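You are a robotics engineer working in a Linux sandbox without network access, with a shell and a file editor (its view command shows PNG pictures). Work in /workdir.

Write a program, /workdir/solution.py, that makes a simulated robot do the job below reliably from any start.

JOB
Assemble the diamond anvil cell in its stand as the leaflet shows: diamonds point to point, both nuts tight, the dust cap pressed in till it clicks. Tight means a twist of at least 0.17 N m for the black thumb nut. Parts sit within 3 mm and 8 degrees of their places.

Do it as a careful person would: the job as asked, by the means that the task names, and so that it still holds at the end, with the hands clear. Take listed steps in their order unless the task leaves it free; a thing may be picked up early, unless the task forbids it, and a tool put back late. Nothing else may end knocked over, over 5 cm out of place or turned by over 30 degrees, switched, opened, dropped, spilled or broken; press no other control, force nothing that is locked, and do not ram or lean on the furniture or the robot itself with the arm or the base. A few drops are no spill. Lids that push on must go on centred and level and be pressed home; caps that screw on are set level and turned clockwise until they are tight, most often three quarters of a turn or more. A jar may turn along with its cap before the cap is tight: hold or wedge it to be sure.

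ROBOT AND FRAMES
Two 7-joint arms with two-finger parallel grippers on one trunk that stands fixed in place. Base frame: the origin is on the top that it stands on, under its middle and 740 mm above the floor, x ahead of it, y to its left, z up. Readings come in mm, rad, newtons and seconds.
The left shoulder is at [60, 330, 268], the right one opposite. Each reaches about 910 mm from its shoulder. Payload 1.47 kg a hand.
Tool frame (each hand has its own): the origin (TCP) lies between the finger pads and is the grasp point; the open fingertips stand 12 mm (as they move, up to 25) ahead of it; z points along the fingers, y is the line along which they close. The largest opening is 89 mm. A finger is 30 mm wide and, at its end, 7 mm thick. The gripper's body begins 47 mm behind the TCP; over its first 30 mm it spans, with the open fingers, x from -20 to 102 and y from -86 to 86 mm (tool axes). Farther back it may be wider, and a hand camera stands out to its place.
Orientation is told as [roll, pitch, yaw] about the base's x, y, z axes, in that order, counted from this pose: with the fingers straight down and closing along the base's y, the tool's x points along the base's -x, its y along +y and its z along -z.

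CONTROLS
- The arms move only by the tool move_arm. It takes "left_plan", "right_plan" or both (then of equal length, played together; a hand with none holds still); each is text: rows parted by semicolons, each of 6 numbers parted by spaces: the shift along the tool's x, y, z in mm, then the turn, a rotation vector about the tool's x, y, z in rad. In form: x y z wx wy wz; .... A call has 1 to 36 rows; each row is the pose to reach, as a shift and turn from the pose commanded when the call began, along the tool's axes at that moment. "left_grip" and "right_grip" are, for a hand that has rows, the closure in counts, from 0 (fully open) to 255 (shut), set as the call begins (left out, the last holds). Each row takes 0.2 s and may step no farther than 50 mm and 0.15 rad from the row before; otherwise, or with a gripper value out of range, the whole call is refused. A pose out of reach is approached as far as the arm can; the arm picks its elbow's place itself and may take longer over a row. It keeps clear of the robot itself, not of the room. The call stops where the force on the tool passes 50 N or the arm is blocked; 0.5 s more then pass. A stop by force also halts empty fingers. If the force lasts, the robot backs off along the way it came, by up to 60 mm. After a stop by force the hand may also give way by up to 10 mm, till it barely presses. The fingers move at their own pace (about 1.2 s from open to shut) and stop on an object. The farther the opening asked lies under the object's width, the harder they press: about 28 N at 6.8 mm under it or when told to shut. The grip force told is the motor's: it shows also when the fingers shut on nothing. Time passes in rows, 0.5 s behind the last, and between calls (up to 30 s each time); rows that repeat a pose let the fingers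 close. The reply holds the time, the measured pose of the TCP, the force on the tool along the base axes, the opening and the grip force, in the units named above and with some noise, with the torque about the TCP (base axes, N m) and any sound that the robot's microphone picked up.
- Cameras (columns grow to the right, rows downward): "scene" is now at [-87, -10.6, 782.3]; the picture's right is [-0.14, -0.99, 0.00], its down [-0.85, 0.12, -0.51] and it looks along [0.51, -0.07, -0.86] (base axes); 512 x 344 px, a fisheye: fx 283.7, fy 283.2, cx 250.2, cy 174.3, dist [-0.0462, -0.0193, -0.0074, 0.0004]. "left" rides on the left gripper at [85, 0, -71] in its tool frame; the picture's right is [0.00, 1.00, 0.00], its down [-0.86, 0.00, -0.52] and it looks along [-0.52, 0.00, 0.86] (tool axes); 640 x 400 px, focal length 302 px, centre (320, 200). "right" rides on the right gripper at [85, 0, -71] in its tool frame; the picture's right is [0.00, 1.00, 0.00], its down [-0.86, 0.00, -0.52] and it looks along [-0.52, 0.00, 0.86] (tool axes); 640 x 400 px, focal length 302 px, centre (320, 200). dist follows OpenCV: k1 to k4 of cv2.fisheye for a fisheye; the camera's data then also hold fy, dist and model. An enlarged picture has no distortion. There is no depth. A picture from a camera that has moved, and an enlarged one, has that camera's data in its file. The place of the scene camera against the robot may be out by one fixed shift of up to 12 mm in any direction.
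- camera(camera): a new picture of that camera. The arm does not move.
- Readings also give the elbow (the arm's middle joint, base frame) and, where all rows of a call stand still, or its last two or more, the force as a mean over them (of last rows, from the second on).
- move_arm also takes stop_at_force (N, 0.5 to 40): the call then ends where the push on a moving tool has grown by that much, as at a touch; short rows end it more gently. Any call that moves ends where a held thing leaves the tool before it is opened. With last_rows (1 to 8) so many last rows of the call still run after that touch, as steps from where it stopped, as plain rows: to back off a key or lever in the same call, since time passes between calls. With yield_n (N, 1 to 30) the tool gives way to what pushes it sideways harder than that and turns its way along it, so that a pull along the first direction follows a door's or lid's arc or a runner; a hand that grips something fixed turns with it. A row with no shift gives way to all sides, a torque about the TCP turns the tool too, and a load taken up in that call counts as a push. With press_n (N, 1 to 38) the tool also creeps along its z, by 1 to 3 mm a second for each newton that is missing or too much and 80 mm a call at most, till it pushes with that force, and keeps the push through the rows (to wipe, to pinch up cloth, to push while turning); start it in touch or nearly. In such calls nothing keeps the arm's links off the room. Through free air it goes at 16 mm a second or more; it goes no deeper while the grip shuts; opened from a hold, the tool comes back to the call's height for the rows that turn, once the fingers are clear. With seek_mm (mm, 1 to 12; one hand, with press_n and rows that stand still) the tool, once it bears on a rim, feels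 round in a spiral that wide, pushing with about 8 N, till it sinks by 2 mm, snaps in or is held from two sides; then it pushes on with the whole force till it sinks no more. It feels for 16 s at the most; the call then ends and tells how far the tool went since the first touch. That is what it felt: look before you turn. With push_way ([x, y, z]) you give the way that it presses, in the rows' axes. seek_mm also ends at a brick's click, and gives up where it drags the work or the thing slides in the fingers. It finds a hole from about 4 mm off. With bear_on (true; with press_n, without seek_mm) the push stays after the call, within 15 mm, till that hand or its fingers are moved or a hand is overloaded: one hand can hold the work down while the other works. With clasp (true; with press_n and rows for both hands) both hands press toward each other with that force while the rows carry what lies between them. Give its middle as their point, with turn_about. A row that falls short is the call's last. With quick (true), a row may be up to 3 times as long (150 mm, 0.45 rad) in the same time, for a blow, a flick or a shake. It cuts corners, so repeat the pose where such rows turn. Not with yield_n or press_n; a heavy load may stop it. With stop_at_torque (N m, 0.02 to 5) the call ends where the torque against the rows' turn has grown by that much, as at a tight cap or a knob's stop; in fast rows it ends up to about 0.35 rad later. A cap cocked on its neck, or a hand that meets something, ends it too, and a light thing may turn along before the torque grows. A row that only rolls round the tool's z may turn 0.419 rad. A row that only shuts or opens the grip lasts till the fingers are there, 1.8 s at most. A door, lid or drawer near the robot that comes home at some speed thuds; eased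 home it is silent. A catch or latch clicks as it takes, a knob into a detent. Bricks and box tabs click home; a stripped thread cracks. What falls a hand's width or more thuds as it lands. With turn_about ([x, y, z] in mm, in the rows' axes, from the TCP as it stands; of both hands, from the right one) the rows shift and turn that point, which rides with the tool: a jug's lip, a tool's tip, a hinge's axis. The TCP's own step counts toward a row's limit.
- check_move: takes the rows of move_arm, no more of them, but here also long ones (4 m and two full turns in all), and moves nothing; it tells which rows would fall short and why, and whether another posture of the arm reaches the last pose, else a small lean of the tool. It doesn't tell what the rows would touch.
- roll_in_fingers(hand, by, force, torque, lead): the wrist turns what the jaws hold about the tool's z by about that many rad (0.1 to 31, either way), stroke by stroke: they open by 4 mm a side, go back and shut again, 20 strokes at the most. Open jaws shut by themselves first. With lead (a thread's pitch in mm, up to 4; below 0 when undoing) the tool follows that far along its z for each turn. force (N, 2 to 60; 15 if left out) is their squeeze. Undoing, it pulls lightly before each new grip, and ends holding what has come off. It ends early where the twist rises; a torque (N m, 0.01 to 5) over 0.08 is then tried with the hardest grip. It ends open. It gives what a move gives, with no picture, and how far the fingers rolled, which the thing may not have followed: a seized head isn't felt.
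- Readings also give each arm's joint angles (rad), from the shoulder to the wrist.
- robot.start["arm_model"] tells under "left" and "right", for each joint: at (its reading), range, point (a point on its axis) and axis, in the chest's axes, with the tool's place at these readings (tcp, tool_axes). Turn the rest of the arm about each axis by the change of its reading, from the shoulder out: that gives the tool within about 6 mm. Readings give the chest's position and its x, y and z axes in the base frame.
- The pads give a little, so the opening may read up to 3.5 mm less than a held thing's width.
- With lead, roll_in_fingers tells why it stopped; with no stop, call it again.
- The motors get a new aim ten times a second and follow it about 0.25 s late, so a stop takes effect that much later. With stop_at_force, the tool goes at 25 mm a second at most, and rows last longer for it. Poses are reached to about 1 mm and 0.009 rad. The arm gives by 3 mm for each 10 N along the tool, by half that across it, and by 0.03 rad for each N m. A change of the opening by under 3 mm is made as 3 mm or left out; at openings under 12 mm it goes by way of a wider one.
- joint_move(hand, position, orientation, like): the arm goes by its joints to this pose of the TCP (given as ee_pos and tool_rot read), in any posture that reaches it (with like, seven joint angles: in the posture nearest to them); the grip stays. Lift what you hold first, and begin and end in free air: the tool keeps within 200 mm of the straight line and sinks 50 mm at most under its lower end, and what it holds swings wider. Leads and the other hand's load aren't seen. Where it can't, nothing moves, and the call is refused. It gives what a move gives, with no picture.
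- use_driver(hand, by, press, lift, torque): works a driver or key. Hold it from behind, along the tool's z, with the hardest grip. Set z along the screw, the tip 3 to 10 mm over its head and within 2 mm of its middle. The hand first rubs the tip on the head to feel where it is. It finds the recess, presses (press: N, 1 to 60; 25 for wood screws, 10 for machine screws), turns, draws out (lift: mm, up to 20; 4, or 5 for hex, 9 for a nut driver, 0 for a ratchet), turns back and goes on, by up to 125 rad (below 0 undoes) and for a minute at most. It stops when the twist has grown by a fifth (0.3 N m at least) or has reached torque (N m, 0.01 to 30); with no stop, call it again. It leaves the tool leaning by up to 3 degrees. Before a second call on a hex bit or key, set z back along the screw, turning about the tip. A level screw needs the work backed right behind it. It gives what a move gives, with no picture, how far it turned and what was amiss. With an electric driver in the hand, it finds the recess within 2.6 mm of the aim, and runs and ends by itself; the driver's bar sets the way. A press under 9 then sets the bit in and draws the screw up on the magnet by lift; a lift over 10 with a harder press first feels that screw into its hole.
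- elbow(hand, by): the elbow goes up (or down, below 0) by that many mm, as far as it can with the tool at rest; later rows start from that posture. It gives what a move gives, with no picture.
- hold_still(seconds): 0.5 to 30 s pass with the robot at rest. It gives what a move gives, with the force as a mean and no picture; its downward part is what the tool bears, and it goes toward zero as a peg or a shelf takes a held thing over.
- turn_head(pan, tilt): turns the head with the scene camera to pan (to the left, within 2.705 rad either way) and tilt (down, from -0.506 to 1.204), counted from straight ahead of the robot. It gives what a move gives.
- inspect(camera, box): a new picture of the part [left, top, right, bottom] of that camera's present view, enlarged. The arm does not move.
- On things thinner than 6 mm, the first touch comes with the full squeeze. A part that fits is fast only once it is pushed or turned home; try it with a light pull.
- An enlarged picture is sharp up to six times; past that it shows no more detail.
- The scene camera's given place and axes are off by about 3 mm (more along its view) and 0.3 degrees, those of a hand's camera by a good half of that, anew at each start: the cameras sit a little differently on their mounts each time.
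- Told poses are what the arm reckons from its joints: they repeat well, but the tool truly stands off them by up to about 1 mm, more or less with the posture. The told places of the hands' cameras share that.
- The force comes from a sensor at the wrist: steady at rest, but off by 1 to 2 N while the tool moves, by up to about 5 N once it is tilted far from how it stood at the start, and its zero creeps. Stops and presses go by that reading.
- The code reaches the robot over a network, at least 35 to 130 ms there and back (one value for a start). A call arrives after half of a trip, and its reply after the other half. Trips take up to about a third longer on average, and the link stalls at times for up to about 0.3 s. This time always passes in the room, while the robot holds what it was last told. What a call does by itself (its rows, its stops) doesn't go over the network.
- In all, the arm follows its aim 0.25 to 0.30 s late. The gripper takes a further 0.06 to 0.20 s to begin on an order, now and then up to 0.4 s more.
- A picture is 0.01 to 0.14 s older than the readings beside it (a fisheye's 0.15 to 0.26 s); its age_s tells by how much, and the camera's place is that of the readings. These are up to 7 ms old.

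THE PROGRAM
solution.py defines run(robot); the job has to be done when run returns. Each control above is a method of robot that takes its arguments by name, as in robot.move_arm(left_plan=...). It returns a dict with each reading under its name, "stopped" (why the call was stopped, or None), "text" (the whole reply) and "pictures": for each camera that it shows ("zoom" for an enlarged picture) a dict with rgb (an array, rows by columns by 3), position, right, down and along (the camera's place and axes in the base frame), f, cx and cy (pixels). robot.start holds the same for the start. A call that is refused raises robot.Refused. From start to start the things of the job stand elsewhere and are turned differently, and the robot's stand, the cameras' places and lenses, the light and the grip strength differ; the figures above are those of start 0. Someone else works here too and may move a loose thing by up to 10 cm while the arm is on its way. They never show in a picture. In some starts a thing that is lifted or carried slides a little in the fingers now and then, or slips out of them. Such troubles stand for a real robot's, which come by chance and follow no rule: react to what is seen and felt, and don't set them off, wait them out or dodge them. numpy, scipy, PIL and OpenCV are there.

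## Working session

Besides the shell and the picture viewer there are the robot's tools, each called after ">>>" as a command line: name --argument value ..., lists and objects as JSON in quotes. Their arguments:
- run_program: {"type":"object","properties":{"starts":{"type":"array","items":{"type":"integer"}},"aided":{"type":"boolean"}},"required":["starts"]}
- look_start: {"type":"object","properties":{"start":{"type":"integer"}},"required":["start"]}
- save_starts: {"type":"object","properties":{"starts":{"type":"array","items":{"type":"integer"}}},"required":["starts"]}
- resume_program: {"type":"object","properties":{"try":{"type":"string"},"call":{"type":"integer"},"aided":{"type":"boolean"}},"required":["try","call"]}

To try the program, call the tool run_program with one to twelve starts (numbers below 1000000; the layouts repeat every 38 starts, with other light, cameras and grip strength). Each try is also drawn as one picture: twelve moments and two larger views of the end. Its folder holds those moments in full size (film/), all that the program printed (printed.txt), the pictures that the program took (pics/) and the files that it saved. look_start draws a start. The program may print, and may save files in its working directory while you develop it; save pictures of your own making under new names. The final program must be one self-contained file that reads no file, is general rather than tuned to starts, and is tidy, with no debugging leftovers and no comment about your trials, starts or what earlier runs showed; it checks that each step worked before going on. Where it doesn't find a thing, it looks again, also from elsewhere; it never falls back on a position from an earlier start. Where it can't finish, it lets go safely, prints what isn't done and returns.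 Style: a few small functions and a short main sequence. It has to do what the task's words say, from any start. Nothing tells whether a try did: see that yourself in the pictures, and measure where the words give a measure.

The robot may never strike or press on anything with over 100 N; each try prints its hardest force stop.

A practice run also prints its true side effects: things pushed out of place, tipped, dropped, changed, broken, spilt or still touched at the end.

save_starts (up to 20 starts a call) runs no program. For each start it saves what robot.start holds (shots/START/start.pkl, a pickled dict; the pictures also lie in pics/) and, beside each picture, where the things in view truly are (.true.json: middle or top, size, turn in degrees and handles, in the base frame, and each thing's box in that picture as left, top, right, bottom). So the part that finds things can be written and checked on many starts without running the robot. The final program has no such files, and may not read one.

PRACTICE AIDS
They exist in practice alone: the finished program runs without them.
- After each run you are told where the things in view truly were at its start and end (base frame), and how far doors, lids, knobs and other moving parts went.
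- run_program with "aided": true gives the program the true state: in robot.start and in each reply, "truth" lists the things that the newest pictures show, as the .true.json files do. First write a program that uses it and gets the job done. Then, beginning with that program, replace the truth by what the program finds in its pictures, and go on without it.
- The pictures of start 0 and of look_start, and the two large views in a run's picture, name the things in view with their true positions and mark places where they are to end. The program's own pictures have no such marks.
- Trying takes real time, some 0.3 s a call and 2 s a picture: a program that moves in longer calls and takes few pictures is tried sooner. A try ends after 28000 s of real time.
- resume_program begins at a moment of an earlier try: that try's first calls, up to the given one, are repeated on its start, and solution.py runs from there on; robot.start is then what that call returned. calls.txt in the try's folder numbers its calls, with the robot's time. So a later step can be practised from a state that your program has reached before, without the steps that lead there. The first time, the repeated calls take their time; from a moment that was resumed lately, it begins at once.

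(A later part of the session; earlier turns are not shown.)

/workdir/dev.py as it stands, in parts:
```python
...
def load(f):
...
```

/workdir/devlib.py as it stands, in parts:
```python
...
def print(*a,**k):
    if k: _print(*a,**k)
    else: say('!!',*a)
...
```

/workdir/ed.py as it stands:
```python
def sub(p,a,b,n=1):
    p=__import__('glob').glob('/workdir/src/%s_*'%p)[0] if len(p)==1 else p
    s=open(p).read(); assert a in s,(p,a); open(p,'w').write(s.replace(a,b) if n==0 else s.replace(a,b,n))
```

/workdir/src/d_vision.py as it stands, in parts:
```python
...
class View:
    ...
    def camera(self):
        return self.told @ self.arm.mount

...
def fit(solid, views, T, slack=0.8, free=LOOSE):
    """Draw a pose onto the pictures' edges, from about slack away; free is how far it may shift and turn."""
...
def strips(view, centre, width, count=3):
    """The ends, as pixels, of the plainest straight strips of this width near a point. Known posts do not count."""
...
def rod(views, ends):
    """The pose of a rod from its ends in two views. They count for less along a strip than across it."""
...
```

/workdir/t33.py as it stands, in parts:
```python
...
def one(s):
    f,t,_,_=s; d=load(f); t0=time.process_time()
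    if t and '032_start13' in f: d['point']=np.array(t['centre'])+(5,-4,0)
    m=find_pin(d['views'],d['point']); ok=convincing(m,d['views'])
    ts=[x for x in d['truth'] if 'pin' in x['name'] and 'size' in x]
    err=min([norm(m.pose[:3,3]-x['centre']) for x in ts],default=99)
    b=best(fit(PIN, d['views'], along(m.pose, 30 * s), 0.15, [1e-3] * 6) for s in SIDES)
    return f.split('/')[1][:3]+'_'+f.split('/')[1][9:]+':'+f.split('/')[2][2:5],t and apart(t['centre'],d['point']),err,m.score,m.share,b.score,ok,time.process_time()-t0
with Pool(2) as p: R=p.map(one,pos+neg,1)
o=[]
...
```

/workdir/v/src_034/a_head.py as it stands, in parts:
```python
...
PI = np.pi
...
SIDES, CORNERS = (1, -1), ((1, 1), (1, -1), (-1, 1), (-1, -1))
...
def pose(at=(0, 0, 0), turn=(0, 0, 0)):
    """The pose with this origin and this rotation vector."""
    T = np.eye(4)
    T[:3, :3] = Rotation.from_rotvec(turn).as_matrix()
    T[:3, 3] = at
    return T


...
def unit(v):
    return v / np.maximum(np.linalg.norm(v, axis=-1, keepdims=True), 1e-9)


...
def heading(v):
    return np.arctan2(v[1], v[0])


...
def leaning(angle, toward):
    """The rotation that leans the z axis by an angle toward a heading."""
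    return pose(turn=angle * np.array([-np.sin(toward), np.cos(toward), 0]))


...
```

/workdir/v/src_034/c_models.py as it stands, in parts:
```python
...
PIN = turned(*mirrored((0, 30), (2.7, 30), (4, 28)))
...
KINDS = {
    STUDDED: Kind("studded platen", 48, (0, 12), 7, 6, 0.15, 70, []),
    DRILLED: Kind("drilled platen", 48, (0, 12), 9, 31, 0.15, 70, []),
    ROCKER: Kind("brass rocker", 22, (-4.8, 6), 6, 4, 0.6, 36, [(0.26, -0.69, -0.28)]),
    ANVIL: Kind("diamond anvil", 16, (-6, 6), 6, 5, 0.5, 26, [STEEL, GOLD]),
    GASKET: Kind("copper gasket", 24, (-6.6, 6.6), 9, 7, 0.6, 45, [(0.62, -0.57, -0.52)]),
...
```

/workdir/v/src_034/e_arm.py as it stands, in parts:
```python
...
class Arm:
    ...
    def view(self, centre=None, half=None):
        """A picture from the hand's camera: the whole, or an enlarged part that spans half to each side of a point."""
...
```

```bash
cd /workdir && grep -n '!!\|DROP' runs/034_start{1,2,5,8,11,19}/log.txt | cut -c10-110 | sed 's/log.txt://' ; grep -c seek_mm runs/034_*/log.txt runs/032_*/log.txt | tr '\n' ' '; W=170 ./ev 034_start19 'step 5 PIN' 75
```

```text
start1/39:  DROP at [339.7 111.1  66.3]
start1/40:!! studded platen: the left arm dropped
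start1/65:  DROP at [297.7 -67.1 120. ]
start1/66:!! brass rocker: the right arm dropped
start1/107:  DROP at [ 312.  -116.1   70.3]
start1/108:!! diamond anvil: the right arm dropped
start1/132:!! copper gasket: the fingers did not close on it
start1/172:  DROP at [291.3 -61.7 111.2]
start1/173:!! guide pin: the right arm dropped
start1/269:!! SHIFT
start1/280:!! thumb nut: it is not in sight
start1/318:  DROP at [ 267.6 -277.3   75.7]
start1/319:!! dust cap: the right arm dropped
start2/80:  DROP at [ 260.  -213.1   71.6]
start2/81:!! copper gasket: the right arm dropped
start2/108:  DROP at [ 225.7 -135.5   70.3]
start2/109:!! diamond anvil: the right arm dropped
start2/149:  DROP at [ 267.5 -145.9  110.9]
start2/150:!! guide pin: the right arm dropped
start2/205:  DROP at [260.  -93.3 120.8]
start2/206:!! spring stack: the right arm dropped
start2/232:!! SHIFT
start2/240:  DROP at [ 262.7 -128.4   90.4]
start2/241:!! thumb nut: the right arm dropped
start2/311:  DROP at [ 163.6 -214.6  111.6]
start2/312:!! dust cap: the right arm dropped
start5/43:!! studded platen: the left arm stopped in row 12 (left hand): the held thing left 
start5/49:!! SHIFT
start5/58:!! brass rocker: the stand is not where it was
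start5/71:  DROP at [298.3 -11.3  69.7]
start5/72:!! brass rocker: the right arm dropped
start5/123:  DROP at [ 338.7 -231.6  114. ]
start5/124:!! diamond anvil: the right arm dropped
start5/164:  DROP at [ 320.2 -224.9  110.8]
start5/165:!! guide pin: the right arm dropped
start5/194:  DROP at [284.1 -19.2  63.2]
start5/195:!! drilled platen: the left arm dropped
start5/226:  DROP at [ 306.9 -164.7  143.9]
start5/227:!! spring stack: the right arm dropped
start5/280:  DROP at [346.5  22.   72. ]
start5/281:!! thumb nut: the right arm dropped
start8/64:  DROP at [ 273.6 -185.7   77.2]
start8/65:!! diamond anvil: the right arm dropped
start8/100:  DROP at [ 273.2 -122.5   87.4]
start8/101:!! copper gasket: the right arm dropped
start8/141:  DROP at [ 308.2 -172.   110.9]
start8/142:!! guide pin: the right arm dropped
start8/177:!! SHIFT
start8/186:!! drilled platen: the stand is not where it was
start8/218:  DROP at [ 307.1 -112.6   79.5]
start8/219:!! spring stack: the right arm dropped
start8/282:  DROP at [284.2 -93.5 141.4]
start8/283:!! thumb nut: the right arm dropped
start8/298:!! thumb nut: it is not in sight
start8/335:  DROP at [ 314.4 -367.    72.3]
start8/336:!! dust cap: the right arm dropped
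start11/39:  DROP at [301.7 103.9  66.1]
start11/40:!! studded platen: the left arm dropped
start11/105:  DROP at [ 261.8 -152.    70.1]
start11/106:!! diamond anvil: the right arm dropped
start11/133:  DROP at [ 340.4 -129.6  111.2]
start11/134:!! guide pin: the right arm dropped
start11/166:  DROP at [317.1 -72.  155.2]
start11/167:!! guide pin: the right arm dropped
start11/182:!! guide pin: there is no room for the hand
start11/213:  DROP at [209.5 144.6  63.6]
start11/214:!! drilled platen: the left arm dropped
start11/239:!! SHIFT
start11/248:!! spring stack: the stand is not where it was
start11/286:  DROP at [ 314.7 -140.9  122.6]
start11/287:!! thumb nut: the right arm dropped
start19/79:!! copper gasket: the right arm stopped in row 7 (right hand): the held thing left
start19/124:  DROP at [301.1 -15.7 165.4]
start19/125:!! guide pin: the right arm dropped
start19/150:!! guide pin: it is not in sight
start19/160:!! guide pin: it is not in sight
start19/176:  DROP at [297.3  17.  123.5]
start19/177:!! guide pin: the right arm dropped
start19/191:!! guide pin: the left arm stopped in row 7 (left hand): the held thing left the 
start19/205:!! guide pin: the left arm stopped in row 3 (left hand): the held thing left the 
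start19/219:!! guide pin: there is no room for the hand
start19/261:  DROP at [ 388.7 -321.4   73. ]
start19/262:!! spring stack: the right arm dropped
start19/283:!! spring stack: the right arm stopped in row 11 (right hand): the held thing lef
start19/308:  DROP at [290.6 -60.2 143. ]
start19/309:!! spring stack: the right arm dropped
start19/335:!! thumb nut: the right arm stopped in row 7 (right hand): the held thing left th
start19/349:!! thumb nut: there is no room for the hand
start19/377:  DROP at [ 304.4 -117.4  106.2]
start19/378:!! thumb nut: the right arm dropped
start19/409:!! SHIFT
start19/417:  DROP at [ 260.  -105.1  100.8]
start19/418:!! dust cap: the right arm dropped
runs/034_start0/log.txt:1 runs/034_start1/log.txt:1 runs/034_start11/log.txt:1 runs/034_start18/log.txt:0 runs/034_start19/log.txt:1 runs/034_start2/log.txt:1 runs/034_start5/log.txt:1 runs/034_start8/log.txt:1 runs/032_start10/log.txt:0 runs/032_start12/log.txt:0 runs/032_start13/log.txt:0 runs/032_start14/log.txt:2 runs/032_start15/log.txt:1 runs/032_start16/log.txt:3 runs/032_start17/log.txt:0 runs/032_start3/log.txt:0 runs/032_start4/log.txt:0 runs/032_start6/log.txt:0 runs/032_start7/log.txt:0 runs/032_start9/log.txt:0 == step 5 PIN call 335
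 ex k40 [ 330.9 -171.6 39. ] -> PIN [ 330.8 -171.5 38.8] t0 h1 err [-0.2 0.5 0.8] true t0
 take_hold right cost -0.2 [ 330.8 -171.5 82. ] lean [0. 0.] yaw -150 hold phi 0 at [ 0. 0. 43.2] w8 direct True 2s
 #345 {'sf': 5} [331.5, -171.2, 81.4]  w 13.5 
 insert right cost 0.0 [301. -15.8 95.3] lean [ 0.2 -0.2] yaw -88 0s
 insert right cost 4.1 [354.9 -59.3 120. ] lean [-0. -0.] yaw -88 0s
 in hand k41 [-0.2 0.3 -0.1] [0. 0.4 0. ] err [0. 0. 0.3] true t0 PIN:37/0.84
 stand k42 [ 0.4 -0.4 0. ] 0.04
 insert right cost 0.1 [301.1 -15.7 95.2] lean [-0.2 -0.2] yaw -88 0s
 DROP at [301.1 -15.7 165.4]
!! guide pin: the right arm dropped
-- survey PIN call 356
look round k43
 ex k44 [301.1 -16.3 56. ] -> None
 ex k45 [394 -54 7] -> None
 ex k46 [292 2 25] -> None
 ex k47 [270 -54 25] -> None
 ex k48 [296.4 -32.5 35. ] -> None
 ex k49 [261.1 -13.7 35. ] -> None
== step 4 ANVIL call 410
 ex k50 [278.8 -23.1 61. ] -> ANVIL [278.9 -23. 61.5] t179 h152 err [-1.1 0. -0.5] true t180
== step 5 PIN call 416
 ex k51 [ 329.9 -219.8 38.8] -> PIN [ 329.6 -219.6 38.6] t0 h-0 err [-0.4 0.4 0.6] true t0
 take_hold right cost -0.2 [ 329.6 -219.6 81.8] lean [0. 0.] yaw -158 hold phi 0 at [ 0. 0. 43.2] w8 direct True 2s
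 #426 {'sf': 5} [329.6, -219.2, 81.9]  w 13.5 
 insert right cost -0.0 [301.1 -16.2 95.4] lean [ 0.2 -0.2] yaw -88 0s
 insert right cost 5.0 [355. -59.6 120. ] lean [-0. -0.] yaw -88 0s
 in hand k52 [-0. 0. 0.2] [0.2 0.8 0. ] err [-0.9 -0.7 0.2] true t1 PIN:39/0.88
 stand k53 [-0. -0.3 0. ] -0.25
 insert right cost -0.1 [301. -15.9 95.6] lean [-0.6 -0.4] yaw -88 0s
 #436 {'sf': 4} [301.1, -15.6, 95.6]  w 7.9 {'touch'}
== step 5 PIN call 438
 ex k54 [301. -16.4 52.1] -> PIN [301. -16.5 52.8] t0 h-88 err [-0. -0.5 0.8] true t0
== step 6 PIN call 444
!! guide pin: it is not in sight
-- survey PIN call 444
look round k55
 ex k56 [256.2 -30. 56. ] -> None
 ex k57 [ 331.1 -171.5 11.9] -> None
 ex k58 [ 330.1 -219.5 11.9] -> None
 ex k59 [190 120 15] -> None
 ex k60 [418 212 7] -> None
 ex k61 [ 180 -230 14] -> None
== step 6 PIN call 499
!! guide pin: it is not in sight
-- survey PIN call 499
look round k62
 ex k63 [256.2 -29.6 56. ] -> None
 ex k64 [392 -54 7] -> PIN [393.4 -53.6 4.7] t90 h-41 err [-0.6 0.4 0.7] true t90
== step 4 ANVIL call 526
 ex k65 [278.5 -22.8 61. ] -> ANVIL [279.4 -22.6 61.9] t180 h-180 err [-0.6 0.4 -0.1] true t180
== step 5 PIN call 532
 ex k66 [300.8 -16. 52. ] -> PIN [300.8 -16.6 52.5] t0 h-28 err [-0.2 -0.6 0.5] true t0
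== step 6 PIN call 538
 ex k67 [393.4 -53.6 4.7] -> PIN [393.4 -53.6 4.6] t90 h-41 err [-0.6 0.4 0.6] true t90
 take_hold right cost 27.6 [414.5 -72.1 27.8] lean [-0. -0.] yaw -41 hold phi 90 at [28. 0. 23.2] w8 direct False 5s
 #548 {'sf': 5} [414.6, -72.5, 27.5]  w 14.5 
 set_down right cost 21.0 [142.6 45.4 26.9] lean [0. 0.] yaw 105 2s
 #553  [286.8, 25.6, 124.0]  w 19.5 {'heard': 'thud'}
 DROP at [297.3 17. 123.5]
!! guide pin: the right arm dropped
-- survey PIN call 554
look round k68
 ex k69 [256.1 -29.9 56. ] -> None
 ex k70 [330 40 7] -> PIN [318.4 38.6 4.6] t90 h-169 err [-0.6 -0.4 0.6] true t90
== step 4 ANVIL call 585
 ex k71 [278.4 -23.1 61. ] -> ANVIL [279.9 -22.5 62.2] t180 h-180 err [-0.1 0.5 0.2] true t180
== step 5 PIN call 591
 ex k72 [300.8 -16.2 52. ] -> PIN [301.4 -16.2 52.7] t0 h-28 err [ 0.4 -0.2 0.7] true t0
== step 6 PIN call 597
 ex k73 [318.4 38.6 4.6] -> PIN [318.4 38.7 4.3] t90 h-169 err [-0.6 -0.3 0.3] true t90
 take_hold left cost 26.8 [340.9 43. 27.5] lean [0. 0.] yaw -169 hold phi 90 at [-23. 0. 23.2] w8 direct False 4s
 #607 {'sf': 5} [341.2, 43.1, 27.3]  w 13.5 
!! guide pin: the left arm stopped in row 7 (left hand): the held thing left the tool
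-- survey PIN call 609
```

```bash
cd /workdir && W=200 ./ev 034_start19 'call 609' 48; grep -n "held thing left" runs/034_start19/calls.txt | head; sed -n 605,612p runs/034_start19/calls.txt | cut -c1-250
```

```text
-- survey PIN call 609
look round k74
 ex k75 [256.2 -29.6 56. ] -> None
 ex k76 [330 40 7] -> PIN [318.3 38.4 4.6] t90 h11 err [0.3 0.4 0.6] true t90
== step 4 ANVIL call 638
 ex k77 [278.6 -22.8 61. ] -> ANVIL [279.6 -22.5 61.8] t180 h180 err [-0.4 0.5 -0.2] true t180
== step 5 PIN call 644
 ex k78 [300.9 -16. 52. ] -> PIN [301.4 -16.1 52.4] t0 h-28 err [ 0.4 -0.1 0.4] true t0
== step 6 PIN call 650
 ex k79 [318.3 38.4 4.6] -> PIN [318.2 38.6 4.5] t90 h11 err [0.2 0.6 0.5] true t90
 take_hold left cost 28.5 [340.8 43. 27.7] lean [ 0. -0.] yaw 11 hold phi 90 at [23. 0. 23.2] w8 direct False 4s
 #660 {'sf': 5} [340.9, 42.7, 28.0]  w 13.5 
!! guide pin: the left arm stopped in row 3 (left hand): the held thing left the tool
-- survey PIN call 662
look round k80
 ex k81 [256.3 -29.6 56. ] -> None
 ex k82 [330 38 7] -> PIN [317.8 37.9 4.2] t90 h-169 err [-1.2 -0.1 0.2] true t90
== step 4 ANVIL call 692
 ex k83 [278.6 -22.9 61. ] -> ANVIL [279.3 -22.9 62.4] t178 h180 err [-0.7 0.1 0.4] true t180
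== step 5 PIN call 698
 ex k84 [301. -16.1 52. ] -> PIN [300.8 -16.5 52.7] t0 h-28 err [-0.2 -0.5 0.7] true t0
== step 6 PIN call 704
 ex k85 [317.8 37.9 4.2] -> PIN [318.1 38.1 4.2] t91 h-169 err [-0.9 0.1 0.2] true t90
 take_hold right cost 13.4 [345.4 43.6 30.6] lean [-5.9 29.4] yaw 11 hold phi 60 at [10.9 0. 36.7] w8 direct True 4s
 #714 {'sf': 5} [345.1, 43.5, 30.6]  w 13.5 
!! guide pin: there is no room for the hand
-- survey PIN call 716
 set_down right cost 20.6 [175.1 -79.9 34.9] lean [ 0. 25.] yaw 0 1s
 #721 {'sf': 4} [175.3, -79.7, 39.9]  w 7.6 
 #722 {'sf': 3} [174.9, -79.9, 30.4]  w 7.6 {'touch'}
look round k86
== step 4 ANVIL call 739
 ex k87 [278.7 -23. 61. ] -> ANVIL [279.3 -22.6 61.8] t180 h180 err [-0.7 0.4 -0.2] true t180
== step 5 PIN call 745
 ex k88 [301. -16.3 52. ] -> PIN [300.8 -16.4 52.8] t0 h-28 err [-0.2 -0.4 0.8] true t0
== step 6 PIN call 751
 ex k89 [149.7 -80. 2. ] -> PIN [149.6 -80.3 3.3] t91 h-180 err [-0.4 -0.3 -0.7] true t90
 take_hold right cost 27.1 [177.4 -80.3 29.6] lean [-0.1 30. ] yaw 0 hold phi 60 at [10.9 0. 36.7] w8 direct True 6s
 #761 {'sf': 5} [177.6, -80.5, 29.7]  w 13.9 
 insert right cost 18.8 [250.4 -55.6 80. ] lean [ 58.3 -13.6] yaw 77 0s
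 insert right cost 5.9 [351.7 -40.3 120. ] lean [0. 0.] yaw 77 0s
 in hand k90 [ 0.6 0.8 -0.9] [-0.3 -0.1 0.5] err [-0.6 0. 0.1] true t120 PIN:45/0.81
 stand k91 [-0.2 0.3 0. ] 0.01
 insert right cost 18.1 [251. -54.2 80.1] lean [ 58.1 -14. ] yaw 77 0s
 #774 {'sf': 4} [251.4, -53.7, 79.9]  w 7.6 {'touch'}
== step 6 PIN call 776
 ex k92 [256.8 -29. 51.8] -> PIN [256.2 -30. 52.5] t0 h76 err [-0.8 -0. 0.5] true t180
== step 7 DRILLED call 786
605 1181.6 s check_move
606 1186.0 s move_arm
607 1188.2 s move_arm
608 1189.4 s move_arm
609 1191.5 s move_arm
610 1192.3 s move_arm
611 1193.6 s move_arm
612 1196.3 s move_arm
```

```bash
cd /workdir && cat src/i_hands.py src/j_main.py
```

```text
# ---------------------------------------------------------------- handling

SPARE = 6
DETOUR = 9
PITCHES = np.radians(np.arange(-90, 181, 15))
Hold = namedtuple("Hold", "pose width cost")


def spins(solid):
    """The turns about its own axis that leave a part as it was."""
    return [spin(a) for a in np.linspace(0, 2 * PI, 2 if solid in PLATENS else 24, endpoint=False)]


def holds(solid, pitches):
    """Ways to have a part between the fingers: the tool's pose when the part stands upright at the origin."""
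    kind, (low, high) = KINDS[solid], KINDS[solid].band
    axis, end = np.outer(np.arange(low + 0.25, high, 0.5), UP), tip(kind.width)
    approaches = [(max(high - 5, (low + high) / 2), pitch) for pitch in pitches]
    approaches += [(0, pitch) for pitch in pitches if solid is PIN and 1 < pitch < 2.2]
    for (level, pitch), across, deep in product(approaches, (0, 5, -5, 9, -9, 12, -12), (-1, 0, 1, 2, 3.5, 5)):
        T = tool(level * UP, 0, pitch) @ pose((across, 0, deep - end))
        x, _, z = apply(inv(T), axis).T
        grip = 0.5 * np.clip(np.minimum(15 - abs(x), end - z) / 3, 0, 1).sum() + 1.5
        if grip > 3.5 and (solid is not STUDDED or pitch == across == 0 and grip < kind.bite + 0.1):
            yield Hold(T, kind.width, 0.5 * max(0, kind.bite - grip) + 0.02 * deep + 0.05 * abs(across))
    if solid is STUDDED:
        yield from [Hold(tool((STUD_X, 0, 72), s * PI / 2), 5.8, 3) for s in SIDES]
    if len(pitches) > 1 and solid not in PLATENS:
        z = solid.pieces[0][:, 2]
        for across, deep in product((0, 6, -6, 11, -11), (-3, -1, 1, 3)):
            T = tool((0, 0, (z.min() + z.max()) / 2), 0, PI / 2) @ spin(PI / 2) @ pose((across, 0, deep - end))
            yield Hold(T, np.ptp(z), 4 - deep + 0.05 * abs(across))


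def seatings(bench, arms, hold):
    """Options for putting a part that is held in this way into its seat."""
    solid, seat = bench.step.solid, moved_to(bench.stand, bench.seat[:3, 3])
    askew, aside = PI - tilt(hold.pose), norm(inv(hold.pose)[:2, 3])
    if abs(hold.pose[2, 1]) > 0.2 or solid is NUT and (askew > 0.06 or aside > 1.6):
        return []
    return [option for turn in spins(solid)
            for option in bench.options(arms, seat @ turn @ hold.pose, hold.width + SPARE, 6 * askew, turn)]


def restings(solid, hold):
    """Ways to set a held part down at the origin: the tool's poses, with a cost for how far from upright it will lie."""
    for pitch in np.radians(np.arange(-45, 76, 5)):
        T = tool((0, 0, 0), 0, pitch)
        part = Thing(solid, T @ inv(hold.pose))
        quarters = round(tilt(part.pose) / (PI / 2))
        askew = abs(tilt(part.pose) - quarters * PI / 2)
        quarters %= 2 if solid in EITHER_WAY_UP else 4
        wobble = askew / (0.33 if quarters else KINDS[solid].steady + 1e-6)
        if wobble < 1 and (quarters or solid is not PIN):
            yield 2 * DETOUR * quarters + 3 * wobble ** 2, shifted(T, (*-part.at[:2], -part.points()[:, 2].min()))


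def grasps(bench, part, pitches):
    """Options for picking a part up, each with its hold and whether it can go straight to its seat from there."""
    arms, bare = bench.nearest_arms(part.at), Ground([])
    T = part.pose @ moved_to(bench.step.pose, (0, 0, 0))
    if part.solid not in PLATENS:
        lean = min((0, PI / 2, PI), key=lambda level: abs(level - tilt(T)))
        T = pose(part.at) @ spin(heading(T[:3, 2])) @ pose(turn=(0, lean if abs(lean - tilt(T)) < 0.09 else tilt(T), 0))
    frames = [T @ end @ turn for turn in spins(part.solid) for end in [pose(), FLIP][:1 + (part.solid in EITHER_WAY_UP)]]
    for hold in holds(part.solid, pitches):
        options = [option for frame in frames if frame[2, 2] > -0.1 or part.solid not in EITHER_WAY_UP
                   for option in bench.options(arms, frame @ hold.pose, hold.width + SPARE, hold.cost)]
        if not any(option.cost < 2 * TOUCH for option in options):
            continue
        direct = min([option.cost for option in seatings(bench, arms[:1], hold)], default=np.inf)
        detour = DETOUR + min([cost + bare.crowding(T, hold.width) for cost, T in restings(part.solid, hold)], default=np.inf)
        for option in options:
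            blame = 6 * sum(alike(option.pose, T) for T in bench.spent_grasps)
            yield option._replace(cost=option.cost + min(direct, detour) + blame, detail=(hold, direct < detour))


def let_go(bench, arm, rise=20):
    """Open the fingers a little and draw them up. What they held lies loose from then on."""
    bench.add(*arm.held)
    arm.load = None
    arm.grip(arm.opening + SPARE)
    arm.go(arm.above(arm.aim, rise), stride=8)


def take_hold(bench, part):
    """Close a hand on a part. Gives its arm, and whether the part can go straight to its seat in this hold."""
    bench.nearest_arms(part.at)[0].grip(KINDS[part.solid].width + SPARE)
    try:
        _, arm, T, (hold, direct) = bench.choose(grasps(bench, part, [0]), 3)
    except Trouble:
        _, arm, T, (hold, direct) = bench.choose(grasps(bench, part, PITCHES), 3 * TOUCH)
    bench.spent_grasps.append(T)
    bench.travel(arm, arm.above(T, max(30, part.points()[:, 2].max() + 40 - T[2, 3])), hold.width + SPARE)
    arm.feel(T, 5)
    if norm(arm.pose[:3, 3] - T[:3, 3]) > 2.5:
        arm.go(arm.above(arm.aim, 20), stride=8)
        raise Trouble("the fingers did not get down to it")
    arm.grip(0)
    if abs(arm.opening - hold.width) > 2.5:
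        let_go(bench, arm)
        raise Trouble("the fingers did not close on it")
    held = inv(arm.pose) @ T @ inv(hold.pose) @ moved_to(bench.step.pose, (0, 0, 0))
    arm.load = Thing(part.solid, shifted(held, (0, -(inv(arm.pose) @ T)[1, 3], 0)))
    if direct:
        bench.spent_grasps.pop()
    return arm, direct


def pick_up(bench, part):
    """Take hold of a part and lift it, but not with the cell hanging on it."""
    arm, direct = take_hold(bench, part)
    start, in_cell = arm.aim, apart(part.at, bench.stand[:3, 3]) < 45
    if arm.feel(arm.above(start, 25), (8 if part.solid in PLATENS else 4) if in_cell else 40):
        arm.feel(start, 8)
        let_go(bench, arm)
        raise Trouble("it is stuck")
    return arm, direct


def check_hold(bench, arm):
    """See how the part really sits between the fingers."""
    solid, expected = arm.load.solid, arm.pose @ arm.load.pose
    views = [arm.view(expected[:3, 3], 60 if solid in PLATENS else 40 if solid is PIN else 22)]
    matches = [fit(solid, views, shifted(expected, -slide * UP), 0.7, (0.5, 0.5, 1, 0.01, 0.01, 0.01)) for slide in range(10)]
    match = max([*matches, sharpen(solid, views, expected, 0.32, 6)],
                key=lambda m: m.score - norm((m.pose - expected)[:3, 3]) - 60 * tilt(inv(expected) @ m.pose))
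    if not convincing(match, views):
        raise Trouble("it has moved in the fingers")
    arm.load.pose = inv(arm.pose) @ match.pose


def present_hold(bench, arm):
    return Hold(moved_to(bench.step.pose, (0, 0, 0)) @ inv(arm.load.pose), arm.opening, 0)


def landings(bench, arm):
    """Options for setting the held part down on a free spot, from which it must be easy to take or to right."""
    hold, solid = present_hold(bench, arm), arm.load.solid
    spots = bench.ground.free_spots(arm.pose[:3, 3], 70 if solid in (*PLATENS, PIN) else 42)
    for (cost, T), (way, spot), turn in product(restings(solid, hold), spots, spins(None)):
        for option in bench.options([arm], shifted(turn @ T, spot), hold.width + SPARE, cost + way):
            axis = (option.pose @ inv(hold.pose))[:3, 2]
            attitude = (heading(axis) + PI, -0.3) if abs(axis[2]) < 0.5 else (arm.outward(spot), 0)
            later = min([2 * DETOUR, *(o.cost for o in bench.options([arm], tool(spot + 36 * UP, *attitude), 30))])
            yield option._replace(cost=option.cost + later)


def set_down(bench, arm):
    """Put the held part down, as nearly upright as can be."""
    T = bench.choose(landings(bench, arm), np.inf).pose
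    bench.travel(arm, shifted(T, (TALLEST_PART if bench.lost else 30) * UP))
    arm.feel(shifted(T, 5 * UP), 4) or arm.feel(shifted(T, -8 * UP), 3, 1.2)


def empty_hands(bench):
    """Put down what the hands hold. What has slipped into an unknown hold is lowered where it is."""
    for arm in [arm for arm in bench.arms if arm.shut]:
        arm.grip(0)
        if arm.load:
            set_down(bench, arm)
        elif arm.opening > 3:
            arm.feel(moved_to(arm.aim, (*arm.aim[:2, 3], 0)), 3)
        let_go(bench, arm, 70)


def lower(arm, height):
    """Bring the held part down till the tool is at this height; where it lands on a rim, feel round for the hole."""
    for _ in range(3):
        if not arm.feel(moved_to(arm.aim, (*arm.aim[:2, 3], height - 7)), 4, 2):
            raise Trouble("it met nothing in its seat")
        if arm.pose[2, 3] < height + 1.5:
            return
        arm.play([arm.aim] * 3, press_n=8, seek_mm=3, push_way=list(-arm.aim[2, :3]))
    raise Trouble("it does not go into its seat")


def vantages(bench, arm, yaw):
    """Options for seeing the cell with a part in the hand. While the cell is open, the part is kept beside it."""
    height, offsets = (143, [(-39, 0)]) if bench.closed else (120, product((-39, 0, 25), (75, -75)))
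    for offset in offsets:
        T = tool(bench.stand[:3, 3] + height * UP, yaw) @ pose((*offset, 0))
        T = shifted(T, max(0, *bench.clearances(arm, [T]) - T[2, 3]) * UP)
        yield Option(arm.strain(T) + (apart(T[:3, 3], arm.pose[:3, 3]) + T[2, 3] + offset[0] / 2) / 50, arm, T, None)


def insert(bench, arm):
    """Carry the held part to the cell, check both in pictures and lower it into its seat."""
    solid = arm.load.solid
    _, _, T, turn = bench.choose(seatings(bench, [arm], present_hold(bench, arm)))
    bench.travel(arm, bench.choose(vantages(bench, arm, lean_and_yaw(T)[1])).pose)
    check_hold(bench, arm)
    view = arm.view(bench.stand[:3, 3] + 40 * UP, 65).without(arm.held)
    view.blockers = bench.cell
    follow_stand(bench, [view])
    T = bench.choose([o for o in seatings(bench, [arm], present_hold(bench, arm)) if np.allclose(o.detail, turn)]).pose
    bench.travel(arm, shifted(T, (KINDS[solid].run + 10) * UP))
    lower(arm, T[2, 3] + PROUD.get(solid, 0))


# ---------------------------------------------------------------- the job

THREAD_PITCH, NUT_TWIST, CAP_PUSH = 1, 0.25, 38
TRIES = 40


def in_its_seat(bench, part):
    """Whether a part stands squarely in its seat; a nut or the cap may still stand proud."""
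    off = inv(bench.seat) @ part.pose
    upright = abs(off[2, 2]) if part.solid in EITHER_WAY_UP else off[2, 2]
    square = part.solid not in PLATENS or abs(off[1, 0]) < 0.06
    return square and upright > np.cos(0.1) and norm(off[:2, 3]) < 2.3 and -2.3 < off[2, 3] < PROUD.get(part.solid, 0) + 2.3


def screw(arm, travel):
    """Turn the nut between the fingers down by so many mm at the most. Tells whether it got tight."""
    left = 2 * PI * travel / THREAD_PITCH
    while left > 0.5:
        reply = arm.read(arm.robot.roll_in_fingers(hand=arm.name, by=min(left, 31), lead=THREAD_PITCH, torque=NUT_TWIST))
        arm.load = None
        if reply["stopped"]:
            return "torque asked for" in reply["stopped"]
        left -= max(reply["fingers rolled"], 1)
    return False


def place(bench):
    """Look at the present step's part: tick it off if it sits in its place, else bring it nearer to that."""
    part = next_part(bench)
    if not in_its_seat(bench, part) and norm(part.at - bench.seat[:3, 3]) < 15:
        follow_stand(bench, bench.look(bench.stand[:3, 3] + 40 * UP, 65))
    seated, proud = in_its_seat(bench, part), part.at[2] - bench.seat[2, 3]
    if seated and (part.solid is not NUT or proud < 1.8):
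        bench.done.append(bench.step)
        bench.remap()
        return
    arm, direct = (take_hold if seated else pick_up)(bench, part)
    if not seated:
        (insert if direct else set_down)(bench, arm)
    if direct and part.solid is NUT:
        screw(arm, (proud if seated else PROUD[NUT]) - 0.4)
        bench.add(Thing(NUT, bench.seat))
    let_go(bench, arm)


def tighten(bench):
    """Tighten a nut. Both are run down first, since one alone would rock the platen on the diamonds."""
    follow_stand(bench, bench.look(bench.stand[:3, 3] + 70 * UP, 60))
    arm, square = take_hold(bench, Thing(NUT, bench.seat))
    if square and screw(arm, 2.5):
        bench.fastened.append(bench.step)
    arm.load = None
    let_go(bench, arm)


def press_home(bench):
    """Press on the cap with shut fingers, and listen for its click."""
    follow_stand(bench, bench.look(bench.stand[:3, 3] + 70 * UP, 60))
    top = bench.seat[:3, 3] + (9.3 + tip(0)) * UP
    _, arm, T, _ = bench.choose([option for turn in spins(CAP)
                                 for option in bench.options(bench.nearest_arms(top), moved_to(turn @ FLIP, top), 0)])
    bench.travel(arm, shifted(T, 20 * UP), 0)
    if not arm.feel(shifted(T, -5 * UP), 3, 2) or arm.pose[2, 3] > top[2] + 5:
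        raise Trouble("the fingers did not come down on it")
    arm.play([arm.aim] * 16, press_n=CAP_PUSH)
    if not arm.heard_click:
        arm.play([along(arm.aim, 2)] * 4)
    arm.play(arm.path([along(arm.aim, -40)], 8, 0.1))
    if any(arm.heard_click for arm in bench.arms):
        bench.fastened.append(bench.step)


JOB = [*[(place, step) for step in STEPS[:-1]], *[(tighten, step) for step in STEPS[-3:-1]],
       (place, STEPS[-1]), (press_home, STEPS[-1])]


def outstanding(bench):
    return [(action, step) for action, step in JOB if step not in (bench.done if action is place else bench.fastened)]


def attempt(robot, bench, action):
    """Tells whether an action went without trouble. After a trouble the bench has to be looked over afresh."""
    try:
        action(bench)
        return True
    except (Trouble, robot.Refused) as trouble:
        print(f"{KINDS[bench.step.solid].name}: {trouble}")
        bench.lost = True
        return False


def withdraw(bench):
    empty_hands(bench)
    bench.use(None)


def run(robot):
    bench, tries = Bench(robot), {}
    while left := outstanding(bench):
        tries = {job: tries.get(job, 0) + (job == left[0]) for job in left}
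        if tries[left[0]] > TRIES:
            break
        action, bench.step = left[0]
        attempt(robot, bench, survey if bench.lost else action)
    if not any(attempt(robot, bench, withdraw) for _ in range(TRIES)):
        print("Not done: the hands are not clear")
    for action, step in left:
        print("Not done:", action.__name__.replace("_", " "), KINDS[step.solid].name)
```

```bash
cd /workdir && cat > t37.py <<'E'
import pickle
R=pickle.load(open('t36.pkl','rb'))
nm=lambda f:f.split('/')[1][:3]+'_'+f.split('/')[1][9:]+':'+f.split('/')[2][2:5]
for st in 0,1:
  for ks in (0,1,2,3),(0,1,4,5),(0,4,5),(0,2,4,5),(0,1,2,3,4,5):
    B=[(f,max((o[st,k] for k in ks),key=lambda r:r[0])) for f,o in R]
    print(st,ks,'good',sum(r[2] and r[3]<3 for f,r in B),'missed',sum(not r[2] and r[3]<3 for f,r in B),'false',sum(r[2] and r[3]>=3 for f,r in B))
    if ks==(0,1,4,5): print('    ',' | '.join('%s e%.0f %.0f/%.2f%s'%(nm(f),r[3],r[0],r[1],'' if r[2] else 'x') for f,r in B if not(r[2] and r[3]<3)))
E
python3 t37.py
```

```text
0 (0, 1, 2, 3) good 68 missed 2 false 5
0 (0, 1, 4, 5) good 84 missed 1 false 0
     030_16:071 e4 34/0.52x | 032_13:047 e24 21/0.54x | 032_13:137 e3 49/0.67x | 034_18:047 e27 29/0.50x | 034_18:048 e78 27/0.58x | 034_18:049 e27 42/0.56x
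0 (0, 4, 5) good 83 missed 1 false 0
0 (0, 2, 4, 5) good 84 missed 1 false 0
0 (0, 1, 2, 3, 4, 5) good 85 missed 0 false 0
1 (0, 1, 2, 3) good 69 missed 2 false 2
1 (0, 1, 4, 5) good 83 missed 0 false 0
     028_6:026 e4 61/0.62x | 030_16:071 e7 33/0.53x | 030_16:102 e3 60/0.63x | 032_13:047 e23 23/0.56x | 034_18:047 e28 40/0.51x | 034_18:048 e78 27/0.58x | 034_18:049 e29 35/0.53x
1 (0, 4, 5) good 83 missed 0 false 0
1 (0, 2, 4, 5) good 83 missed 0 false 0
1 (0, 1, 2, 3, 4, 5) good 83 missed 0 false 0
```

```bash
cd /workdir && export OMP_NUM_THREADS=1 OPENBLAS_NUM_THREADS=1 && cp v/src_034/d_vision.py src/ && python3 - <<'E'
from ed import sub
sub('d','''    def sample(self, pixels, image=None):''','''    def rays(self, pixels):
        return unit(np.c_[(pixels - self.middle) / self.f, np.ones(len(pixels))] @ self.camera[:3, :3].T)

    def sample(self, pixels, image=None):''')
sub('d','''        rays = unit(np.c_[(pixels - view.middle) / view.f, (1, 1)] @ view.camera[:3, :3].T)
''','''        rays = view.rays(pixels)
''')
sub('d','''def find_fallen_pin(views, centre):''','''def level_rod(view, ends, height):
    """The pose of a rod that lies level at this height, from its ends in one view."""
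    eye, rays = view.camera[:3, 3], view.rays(ends)
    a, b = eye + rays * (height - eye[2]) / rays[:, 2:]
    return pose((a + b) / 2) @ leaning(PI / 2, heading(a - b))


def find_fallen_pin(views, centre):''')
sub('d','''    first, second = (strips(view, centre, KINDS[PIN].width) for view in views)
    rough = [fit(PIN, views, rod(views, (a, b[::way])), 1) for a, b, way in product(first, second, SIDES)]''','''    ends = [strips(view, centre, KINDS[PIN].width) for view in views]
    rough = [fit(PIN, views, rod(views, (a, b[::way])), 1) for a, b, way in product(*ends, SIDES)]''')
sub('d','''    guesses += [pose(T[:3, 3]) @ leaning(PI / 2, heading(T[:3, 2])) for T in guesses]''','''    guesses += [level_rod(view, found[0], centre[2]) for view, found in zip(views, ends)]''')
E
sed -i 's/^with Pool(2) as p: R=p.map(one,pos+neg,1)/pos=pos if len(sys.argv)<3 else []\nwith Pool(2) as p: R=p.map(one,pos+neg,1)/' t33.py
sed -i 's/,ok,time.process_time()-t0$/,ok,time.process_time()-t0,m.pose,f/; $a pickle.dump(R,open("t33_%d.pkl"%len(sys.argv),"wb"))' t33.py
timeout 570 python3 t33.py 5 negonly
```

```text
030_2:064 d-1 e160 81/0.68/35
good 0 missed 0 false 1 of 0 108 time 7.180871945962961
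```

```bash
cd /workdir && cat src/a_head.py src/b_solid.py src/c_models.py
```

```text
"""Assemble the diamond anvil cell in its loading stand, in the leaflet's order.

Every thing is found by fitting a model of its edges to pictures from the hand cameras.
Lengths are in mm, angles in rad; a pose is a 4 x 4 matrix in the base frame.
"""
import copy
import re
from collections import namedtuple
from functools import lru_cache
from itertools import islice, product

import cv2
import numpy as np
from scipy import ndimage
from scipy.spatial.transform import Rotation

PI = np.pi
UP = np.array([0.0, 0.0, 1.0])
SIDES, CORNERS = (1, -1), ((1, 1), (1, -1), (-1, 1), (-1, -1))
inv, norm = np.linalg.inv, np.linalg.norm


class Trouble(Exception):
    """A step did not work out as planned."""


# ---------------------------------------------------------------- geometry

def pose(at=(0, 0, 0), turn=(0, 0, 0)):
    """The pose with this origin and this rotation vector."""
    T = np.eye(4)
    T[:3, :3] = Rotation.from_rotvec(turn).as_matrix()
    T[:3, 3] = at
    return T


def spin(angle):
    return pose(turn=(0, 0, angle))


def shifted(T, by):
    return pose(by) @ T


def moved_to(T, at):
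    return shifted(T, np.asarray(at) - T[:3, 3])


def along(T, by):
    return T @ pose((0, 0, by))


def apply(T, points):
    return np.asarray(points) @ T[:3, :3].T + T[:3, 3]


def rotvec(T):
    return Rotation.from_matrix(T[:3, :3]).as_rotvec()


def unit(v):
    return v / np.maximum(np.linalg.norm(v, axis=-1, keepdims=True), 1e-9)


def wrap(angle, period=2 * PI):
    return (angle + period / 2) % period - period / 2


def heading(v):
    return np.arctan2(v[1], v[0])


def tilt(T):
    return np.arccos(np.clip(T[2, 2], -1, 1))


def apart(a, b):
    """Level distance between two points."""
    return np.hypot(a[0] - b[0], a[1] - b[1])


def between(A, B):
    """How far two poses are apart, with a turn counted as the way that it moves a point 150 mm off."""
    return norm((A - B)[:3, 3]) + 150 * norm(rotvec(inv(A) @ B))


def leaning(angle, toward):
    """The rotation that leans the z axis by an angle toward a heading."""
    return pose(turn=angle * np.array([-np.sin(toward), np.cos(toward), 0]))


def leanings(angles, spacing):
    """Rotations that spread the z axis evenly over the cones of these angles."""
    return [leaning(a, h) for a in angles
            for h in np.linspace(0, 2 * PI, max(1, round(2 * PI * np.sin(a) / spacing)), endpoint=False)]


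def grid(centre, half, cell):
    """Points on the level plane through centre; rows run along x, columns along y."""
    n = round(half / cell)
    return np.moveaxis(np.mgrid[-n:n + 1, -n:n + 1, :1][..., 0], 0, -1) * cell + centre


def disc(radius):
    return (np.hypot(*np.mgrid[-radius:radius + 1, -radius:radius + 1]) < radius + 0.5).astype(np.uint8)


def peaks(values, points, count, spacing):
    """The highest values on a grid of points, with their points, some way apart."""
    found = []
    for _ in range(count):
        at = np.unravel_index(values.argmax(), values.shape)
        found.append((values[at], points[at]))
        values = np.where(norm((points - points[at])[..., :2], axis=-1) < spacing, -np.inf, values)
    return found


FLIP = pose(turn=(0, PI, 0))


# ---------------------------------------------------------------- shapes

ALONG = (np.arange(8) + 0.5) / 8


def line(a, b, piece=12):
    """A straight edge as pieces of eight points each."""
    n = int(np.ceil(norm(np.subtract(b, a)) / piece - 0.25)) or 1
    return np.add(a, ((np.arange(n)[:, None] + ALONG) / n)[..., None] * np.subtract(b, a))


def circle(x, y, z, r):
    n = 16 if r > 6.2 else 8
    a = (np.arange(n)[:, None] + ALONG) * 2 * PI / n
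    return np.stack([x + r * np.cos(a), y + r * np.sin(a), z + 0 * a], -1)


def rectangle(x, y, z, dx, dy):
    c = [(x - dx, y - dy, z), (x + dx, y - dy, z), (x + dx, y + dy, z), (x - dx, y + dy, z)]
    return np.concatenate([line(c[i - 1], c[i]) for i in range(4)])


def skin(blocks, spacing):
    """Points on the faces of blocks."""
    points = []
    for x, y, dx, dy, foot, top in blocks:
        spans = (x - dx, x + dx), (y - dy, y + dy), (foot, top)
        p = np.stack(np.meshgrid(*[np.linspace(a, b, int((b - a) / spacing) + 2) for a, b in spans]), -1)
        points.append(p[~ndimage.binary_erosion(np.ones(p.shape[:3]))])
    return np.concatenate(points)


class Solid:
    """Turned pieces (x, y, outline of r and z), blocks (x, y, half x, half y, foot, top) and marks on them."""

    def __init__(self, turned=(), blocks=(), marks=()):
        self.turned = [(x, y, np.array(o, float)) for x, y, o in turned]
        self.blocks = list(blocks)
        edges = list(marks) + [circle(x, y, z, r) for x, y, o in self.turned for r, z in o if r > 0]
        edges += [rectangle(x, y, top, dx, dy) for x, y, dx, dy, _, top in blocks]
        self.creases = np.concatenate(edges)
        self.pieces = [np.concatenate([circle(x, y, z, r)[:, 0] for r, z in o]) for x, y, o in self.turned]
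        self.pieces += [np.array([(x + s * dx, y + t * dy, z) for s, t in CORNERS for z in ends])
                        for x, y, dx, dy, *ends in blocks]
        self.face = self.blocks[0][5] if blocks else 0
        self.sections = [self.section(o) for _, _, o in self.turned]

    @staticmethod
    def section(outline):
        """The filled outline on a grid of 0.1 mm, a little shrunk, and the height of its first row."""
        foot = outline[:, 1].min() - 0.5
        cells = np.round((outline - (0, foot)) * 10).astype(np.int32)
        grid = cv2.fillPoly(np.zeros(cells.max(0)[::-1] + 5, np.uint8), [cells], 1)
        return cv2.erode(grid, np.ones((5, 5), np.uint8)) > 0, foot

    def contains(self, p):
        hit = np.zeros(p.shape[:-1], bool)
        for (x, y, _), (grid, foot) in zip(self.turned, self.sections):
            r = np.minimum(np.hypot(p[..., 0] - x, p[..., 1] - y) * 10 + 0.5, grid.shape[1] - 1)
            hit |= grid[np.clip((p[..., 2] - foot) * 10 + 0.5, 0, len(grid) - 1).astype(int), r.astype(int)]
        for x, y, dx, dy, foot, top in self.blocks:
            hit |= (abs(p - (x, y, (foot + top) / 2)) < (dx - 0.15, dy - 0.15, (top - foot) / 2 - 0.15)).all(-1)
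        return hit

    def hides(self, points, eye, depths=np.geomspace(0.4, 30, 16)):
        return self.contains(points[:, None] + depths[:, None] * unit(eye - points)[:, None]).any(1)

    def edges(self, eye):
        """The pieces of edge that show from a point of view."""
        edges = [self.creases]
        for x, y, outline in self.turned:
            for (r, top), (r2, foot) in zip(outline, outline[1:]):
                if r == r2 and top - foot > 3:
                    half = np.arccos(min(1, r / max(apart(eye, (x, y)), 1e-6)))
                    for a in heading(eye - (x, y, 0)) + np.array([half, -half]):
                        at = (x + r * np.cos(a), y + r * np.sin(a))
                        edges.append(line((*at, foot), (*at, top), 6))
        edges = np.concatenate(edges)
        return edges[~self.hides(edges[:, [1, 6]].reshape(-1, 3), eye).reshape(-1, 2).any(1)]


class Thing:
    """A solid at a pose."""

    def __init__(self, solid, T):
        self.solid, self.pose = solid, T

    @property
    def at(self):
        return self.pose[:3, 3]

    def pieces(self, grown=0):
        return [apply(self.pose, p + grown * unit(p - p.mean(0))) for p in self.solid.pieces]

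    def points(self, grown=0):
        return np.concatenate(self.pieces(grown))

    def box(self):
        """Points all over the box round a part."""
        low, high = (end(np.concatenate(self.solid.pieces), 0) for end in (np.min, np.max))
        return apply(self.pose, skin([(0, 0, *high[:2], low[2], high[2])], 10))


def turned(*outline, marks=()):
    return Solid([(0, 0, outline)], marks=marks)


def post(x, y, r, top, foot=8):
    return x, y, [(0, top), (r, top), (r, foot), (0, foot)]


def mirrored(*upper):
    """An outline whose lower half mirrors this upper half."""
    return [*upper, *[(r, -z) for r, z in upper[::-1]]]


STUD_X, PIN_XY = 34, 16.5
PIN_HOLES = [circle(s * PIN_XY, s * PIN_XY, 12, 4.3) for s in SIDES]
GUIDES = Solid([], [*[(s * 51, 0, 3, 16, 19, 25) for s in SIDES], *[(s * 35, t * 30, 7, 3, 19, 25) for s, t in CORNERS]],
               [*[line((s * 45.5, -16, 22.5), (s * 45.5, 16, 22.5)) for s in SIDES],
                *[line((s * 28, t * 24.5, 22.5), (s * 42, t * 24.5, 22.5)) for s, t in CORNERS]])
STAND = Solid([], [(0, 0, 69.5, 49.5, 0, 18), *GUIDES.blocks])
STUDDED = Solid([(s * STUD_X, 0, [(0, 76.3), (2, 76.3), (2.9, 75.3), (2.9, 12), (0, 12)]) for s in SIDES],
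                [(0, 0, 45, 24, 0, 12)], [circle(0, 0, 12, 11.3), *PIN_HOLES])
DRILLED = Solid([], [(0, 0, 45, 24, 0, 12)],
                [circle(0, 0, 12, 4.85), *[circle(s * STUD_X, 0, 12, 3.65) for s in SIDES], *PIN_HOLES])
ROCKER = turned((0, 3), (8.35, 3), (8.35, 5.3), (9, 6), (11, 6), (11, -4.8), (9.8, -6), (0, -6))
ANVIL = turned(*mirrored((0, 7), (7, 7), (8, 6)), marks=[circle(0, 0, 7.05, 5.85)])
GASKET = turned(*mirrored((0, 0.1), (3.5, 0.1), (3.5, 1.9), (8.35, 1.9), (8.35, 5.8), (9.55, 7.1), (11.7, 7.1), (12, 6.6)))
SPRING = turned(*mirrored((3.45, 3.5), (4.35, 4.5), (7.8, 4.5)), marks=[circle(0, 0, s * 1.5, 7.8) for s in SIDES])
NUT = turned((3.35, 6.4), (4.35, 7.5), (12.2, 7.5), (12.5, 7), (12.5, -2.2), (12.2, -2.7), (7, -2.7), (7, -7.5),
             (4.35, -7.5), (3.35, -6.4))
CAP = turned((0, 9.3), (7.5, 9.3), (9, 7.8), (9, -3.3), (4.7, -3.3), (4.7, -8.2), (3.7, -9.3), (0, -9.3))
PIN = turned(*mirrored((0, 30), (2.7, 30), (4, 28)))

PIN_HOLDERS, CAP_CUP = [(64, 72), (64, 24)], (-48, -72)
ANVIL_BOARD = Solid([*[post(x, y, 7.3, 22) for x, y in PIN_HOLDERS], post(*CAP_CUP, 9, 16), post(8, 24, 9, 12),
                     *[post(x, y, 2.5, 16) for x in (8, 64) for y in (-24, -72)]], [(0, 0, 100, 100, 0, 8)])
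PLATEN_BOARD = Solid([], [(0, 0, 100, 65, 0, 8)])
BASKET = Solid([], [(0, 0, 150, 115, 0, 90)])
LEAFLET_RIM = Solid(marks=[line((0, -210, 0), (0, 210, 0)), *[line((0, s * 210, 0), (110, s * 210, 180)) for s in SIDES]])
LEAFLET = Solid([], [(x + 4, 0, 4, 214, 1.3 * x, 1.6 * x + 14) for x in range(0, 200, 8)])
CART = Solid([post(-88.7, -186.4, 13.5, 162, 0)], [(0, -330, 450, 150, 0, 115), (0, -165, 450, 17, 0, 1)])
ROBOT = Solid([*[post(60, s * 330, r, top, 0) for s in SIDES for r, top in ((64, 12), (46, 330))], post(0, 0, 55, 700, 0)])

# width: between the fingers; band: the stretch of its axis that they can grip; bite: how much of that is free at its seat;
# run: how far it slides to its seat; steady: the tilt from which it drops back upright;
# score: the least that its edges score in a picture; colours: see View.tints.
Kind = namedtuple("Kind", "name width band bite run steady score colours")
GOLD, STEEL = (0.17, -0.45, 0.3), (0.02, 0.06, -0.7)
KINDS = {
    STUDDED: Kind("studded platen", 48, (0, 12), 7, 6, 0.15, 70, []),
    DRILLED: Kind("drilled platen", 48, (0, 12), 9, 31, 0.15, 70, []),
    ROCKER: Kind("brass rocker", 22, (-4.8, 6), 6, 4, 0.6, 36, [(0.26, -0.69, -0.28)]),
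    ANVIL: Kind("diamond anvil", 16, (-6, 6), 6, 5, 0.5, 26, [STEEL, GOLD]),
    GASKET: Kind("copper gasket", 24, (-6.6, 6.6), 9, 7, 0.6, 45, [(0.62, -0.57, -0.52)]),
    PIN: Kind("guide pin", 8, (-28, 28), 10, 9, 0, 15, []),
    SPRING: Kind("spring stack", 15.6, (-4.5, 4.5), 6.5, 19, 0.6, 26, [(-0.19, 0.41, -1.0)]),
    NUT: Kind("thumb nut", 25, (-2.2, 7), 8, 9, 0.4, 40, [(0.04, 0.06, -1.15)]),
    CAP: Kind("dust cap", 18, (-3.3, 7.8), 7, 6, 0.18, 20, [(1.03, -0.06, -0.36)]),
}
PLATENS, EITHER_WAY_UP = (STUDDED, DRILLED), (GASKET, SPRING, PIN)
PROUD = {NUT: 6.5, CAP: 1.4}  # how far over its seat a part stands before it is screwed or pressed home

# The leaflet's steps: each part and its seat in the stand's frame.
STEPS = [
    Thing(STUDDED, pose((0, 0, 19))),
    Thing(ROCKER, pose((0, 0, 33))),
    Thing(ANVIL, pose((0, 0, 43))),
    Thing(GASKET, pose((0, 0, 52))),
    Thing(ANVIL, pose((0, 0, 61)) @ FLIP),
    *[Thing(PIN, pose((s * PIN_XY, s * PIN_XY, 52))) for s in SIDES],
    Thing(DRILLED, pose((0, 0, 65))),
    *[Thing(SPRING, pose((s * STUD_X, 0, 81.5))) for s in SIDES],
    *[Thing(NUT, pose((s * STUD_X, 0, 93.9))) for s in SIDES],
    Thing(CAP, pose((0, 0, 80.5))),
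]
```

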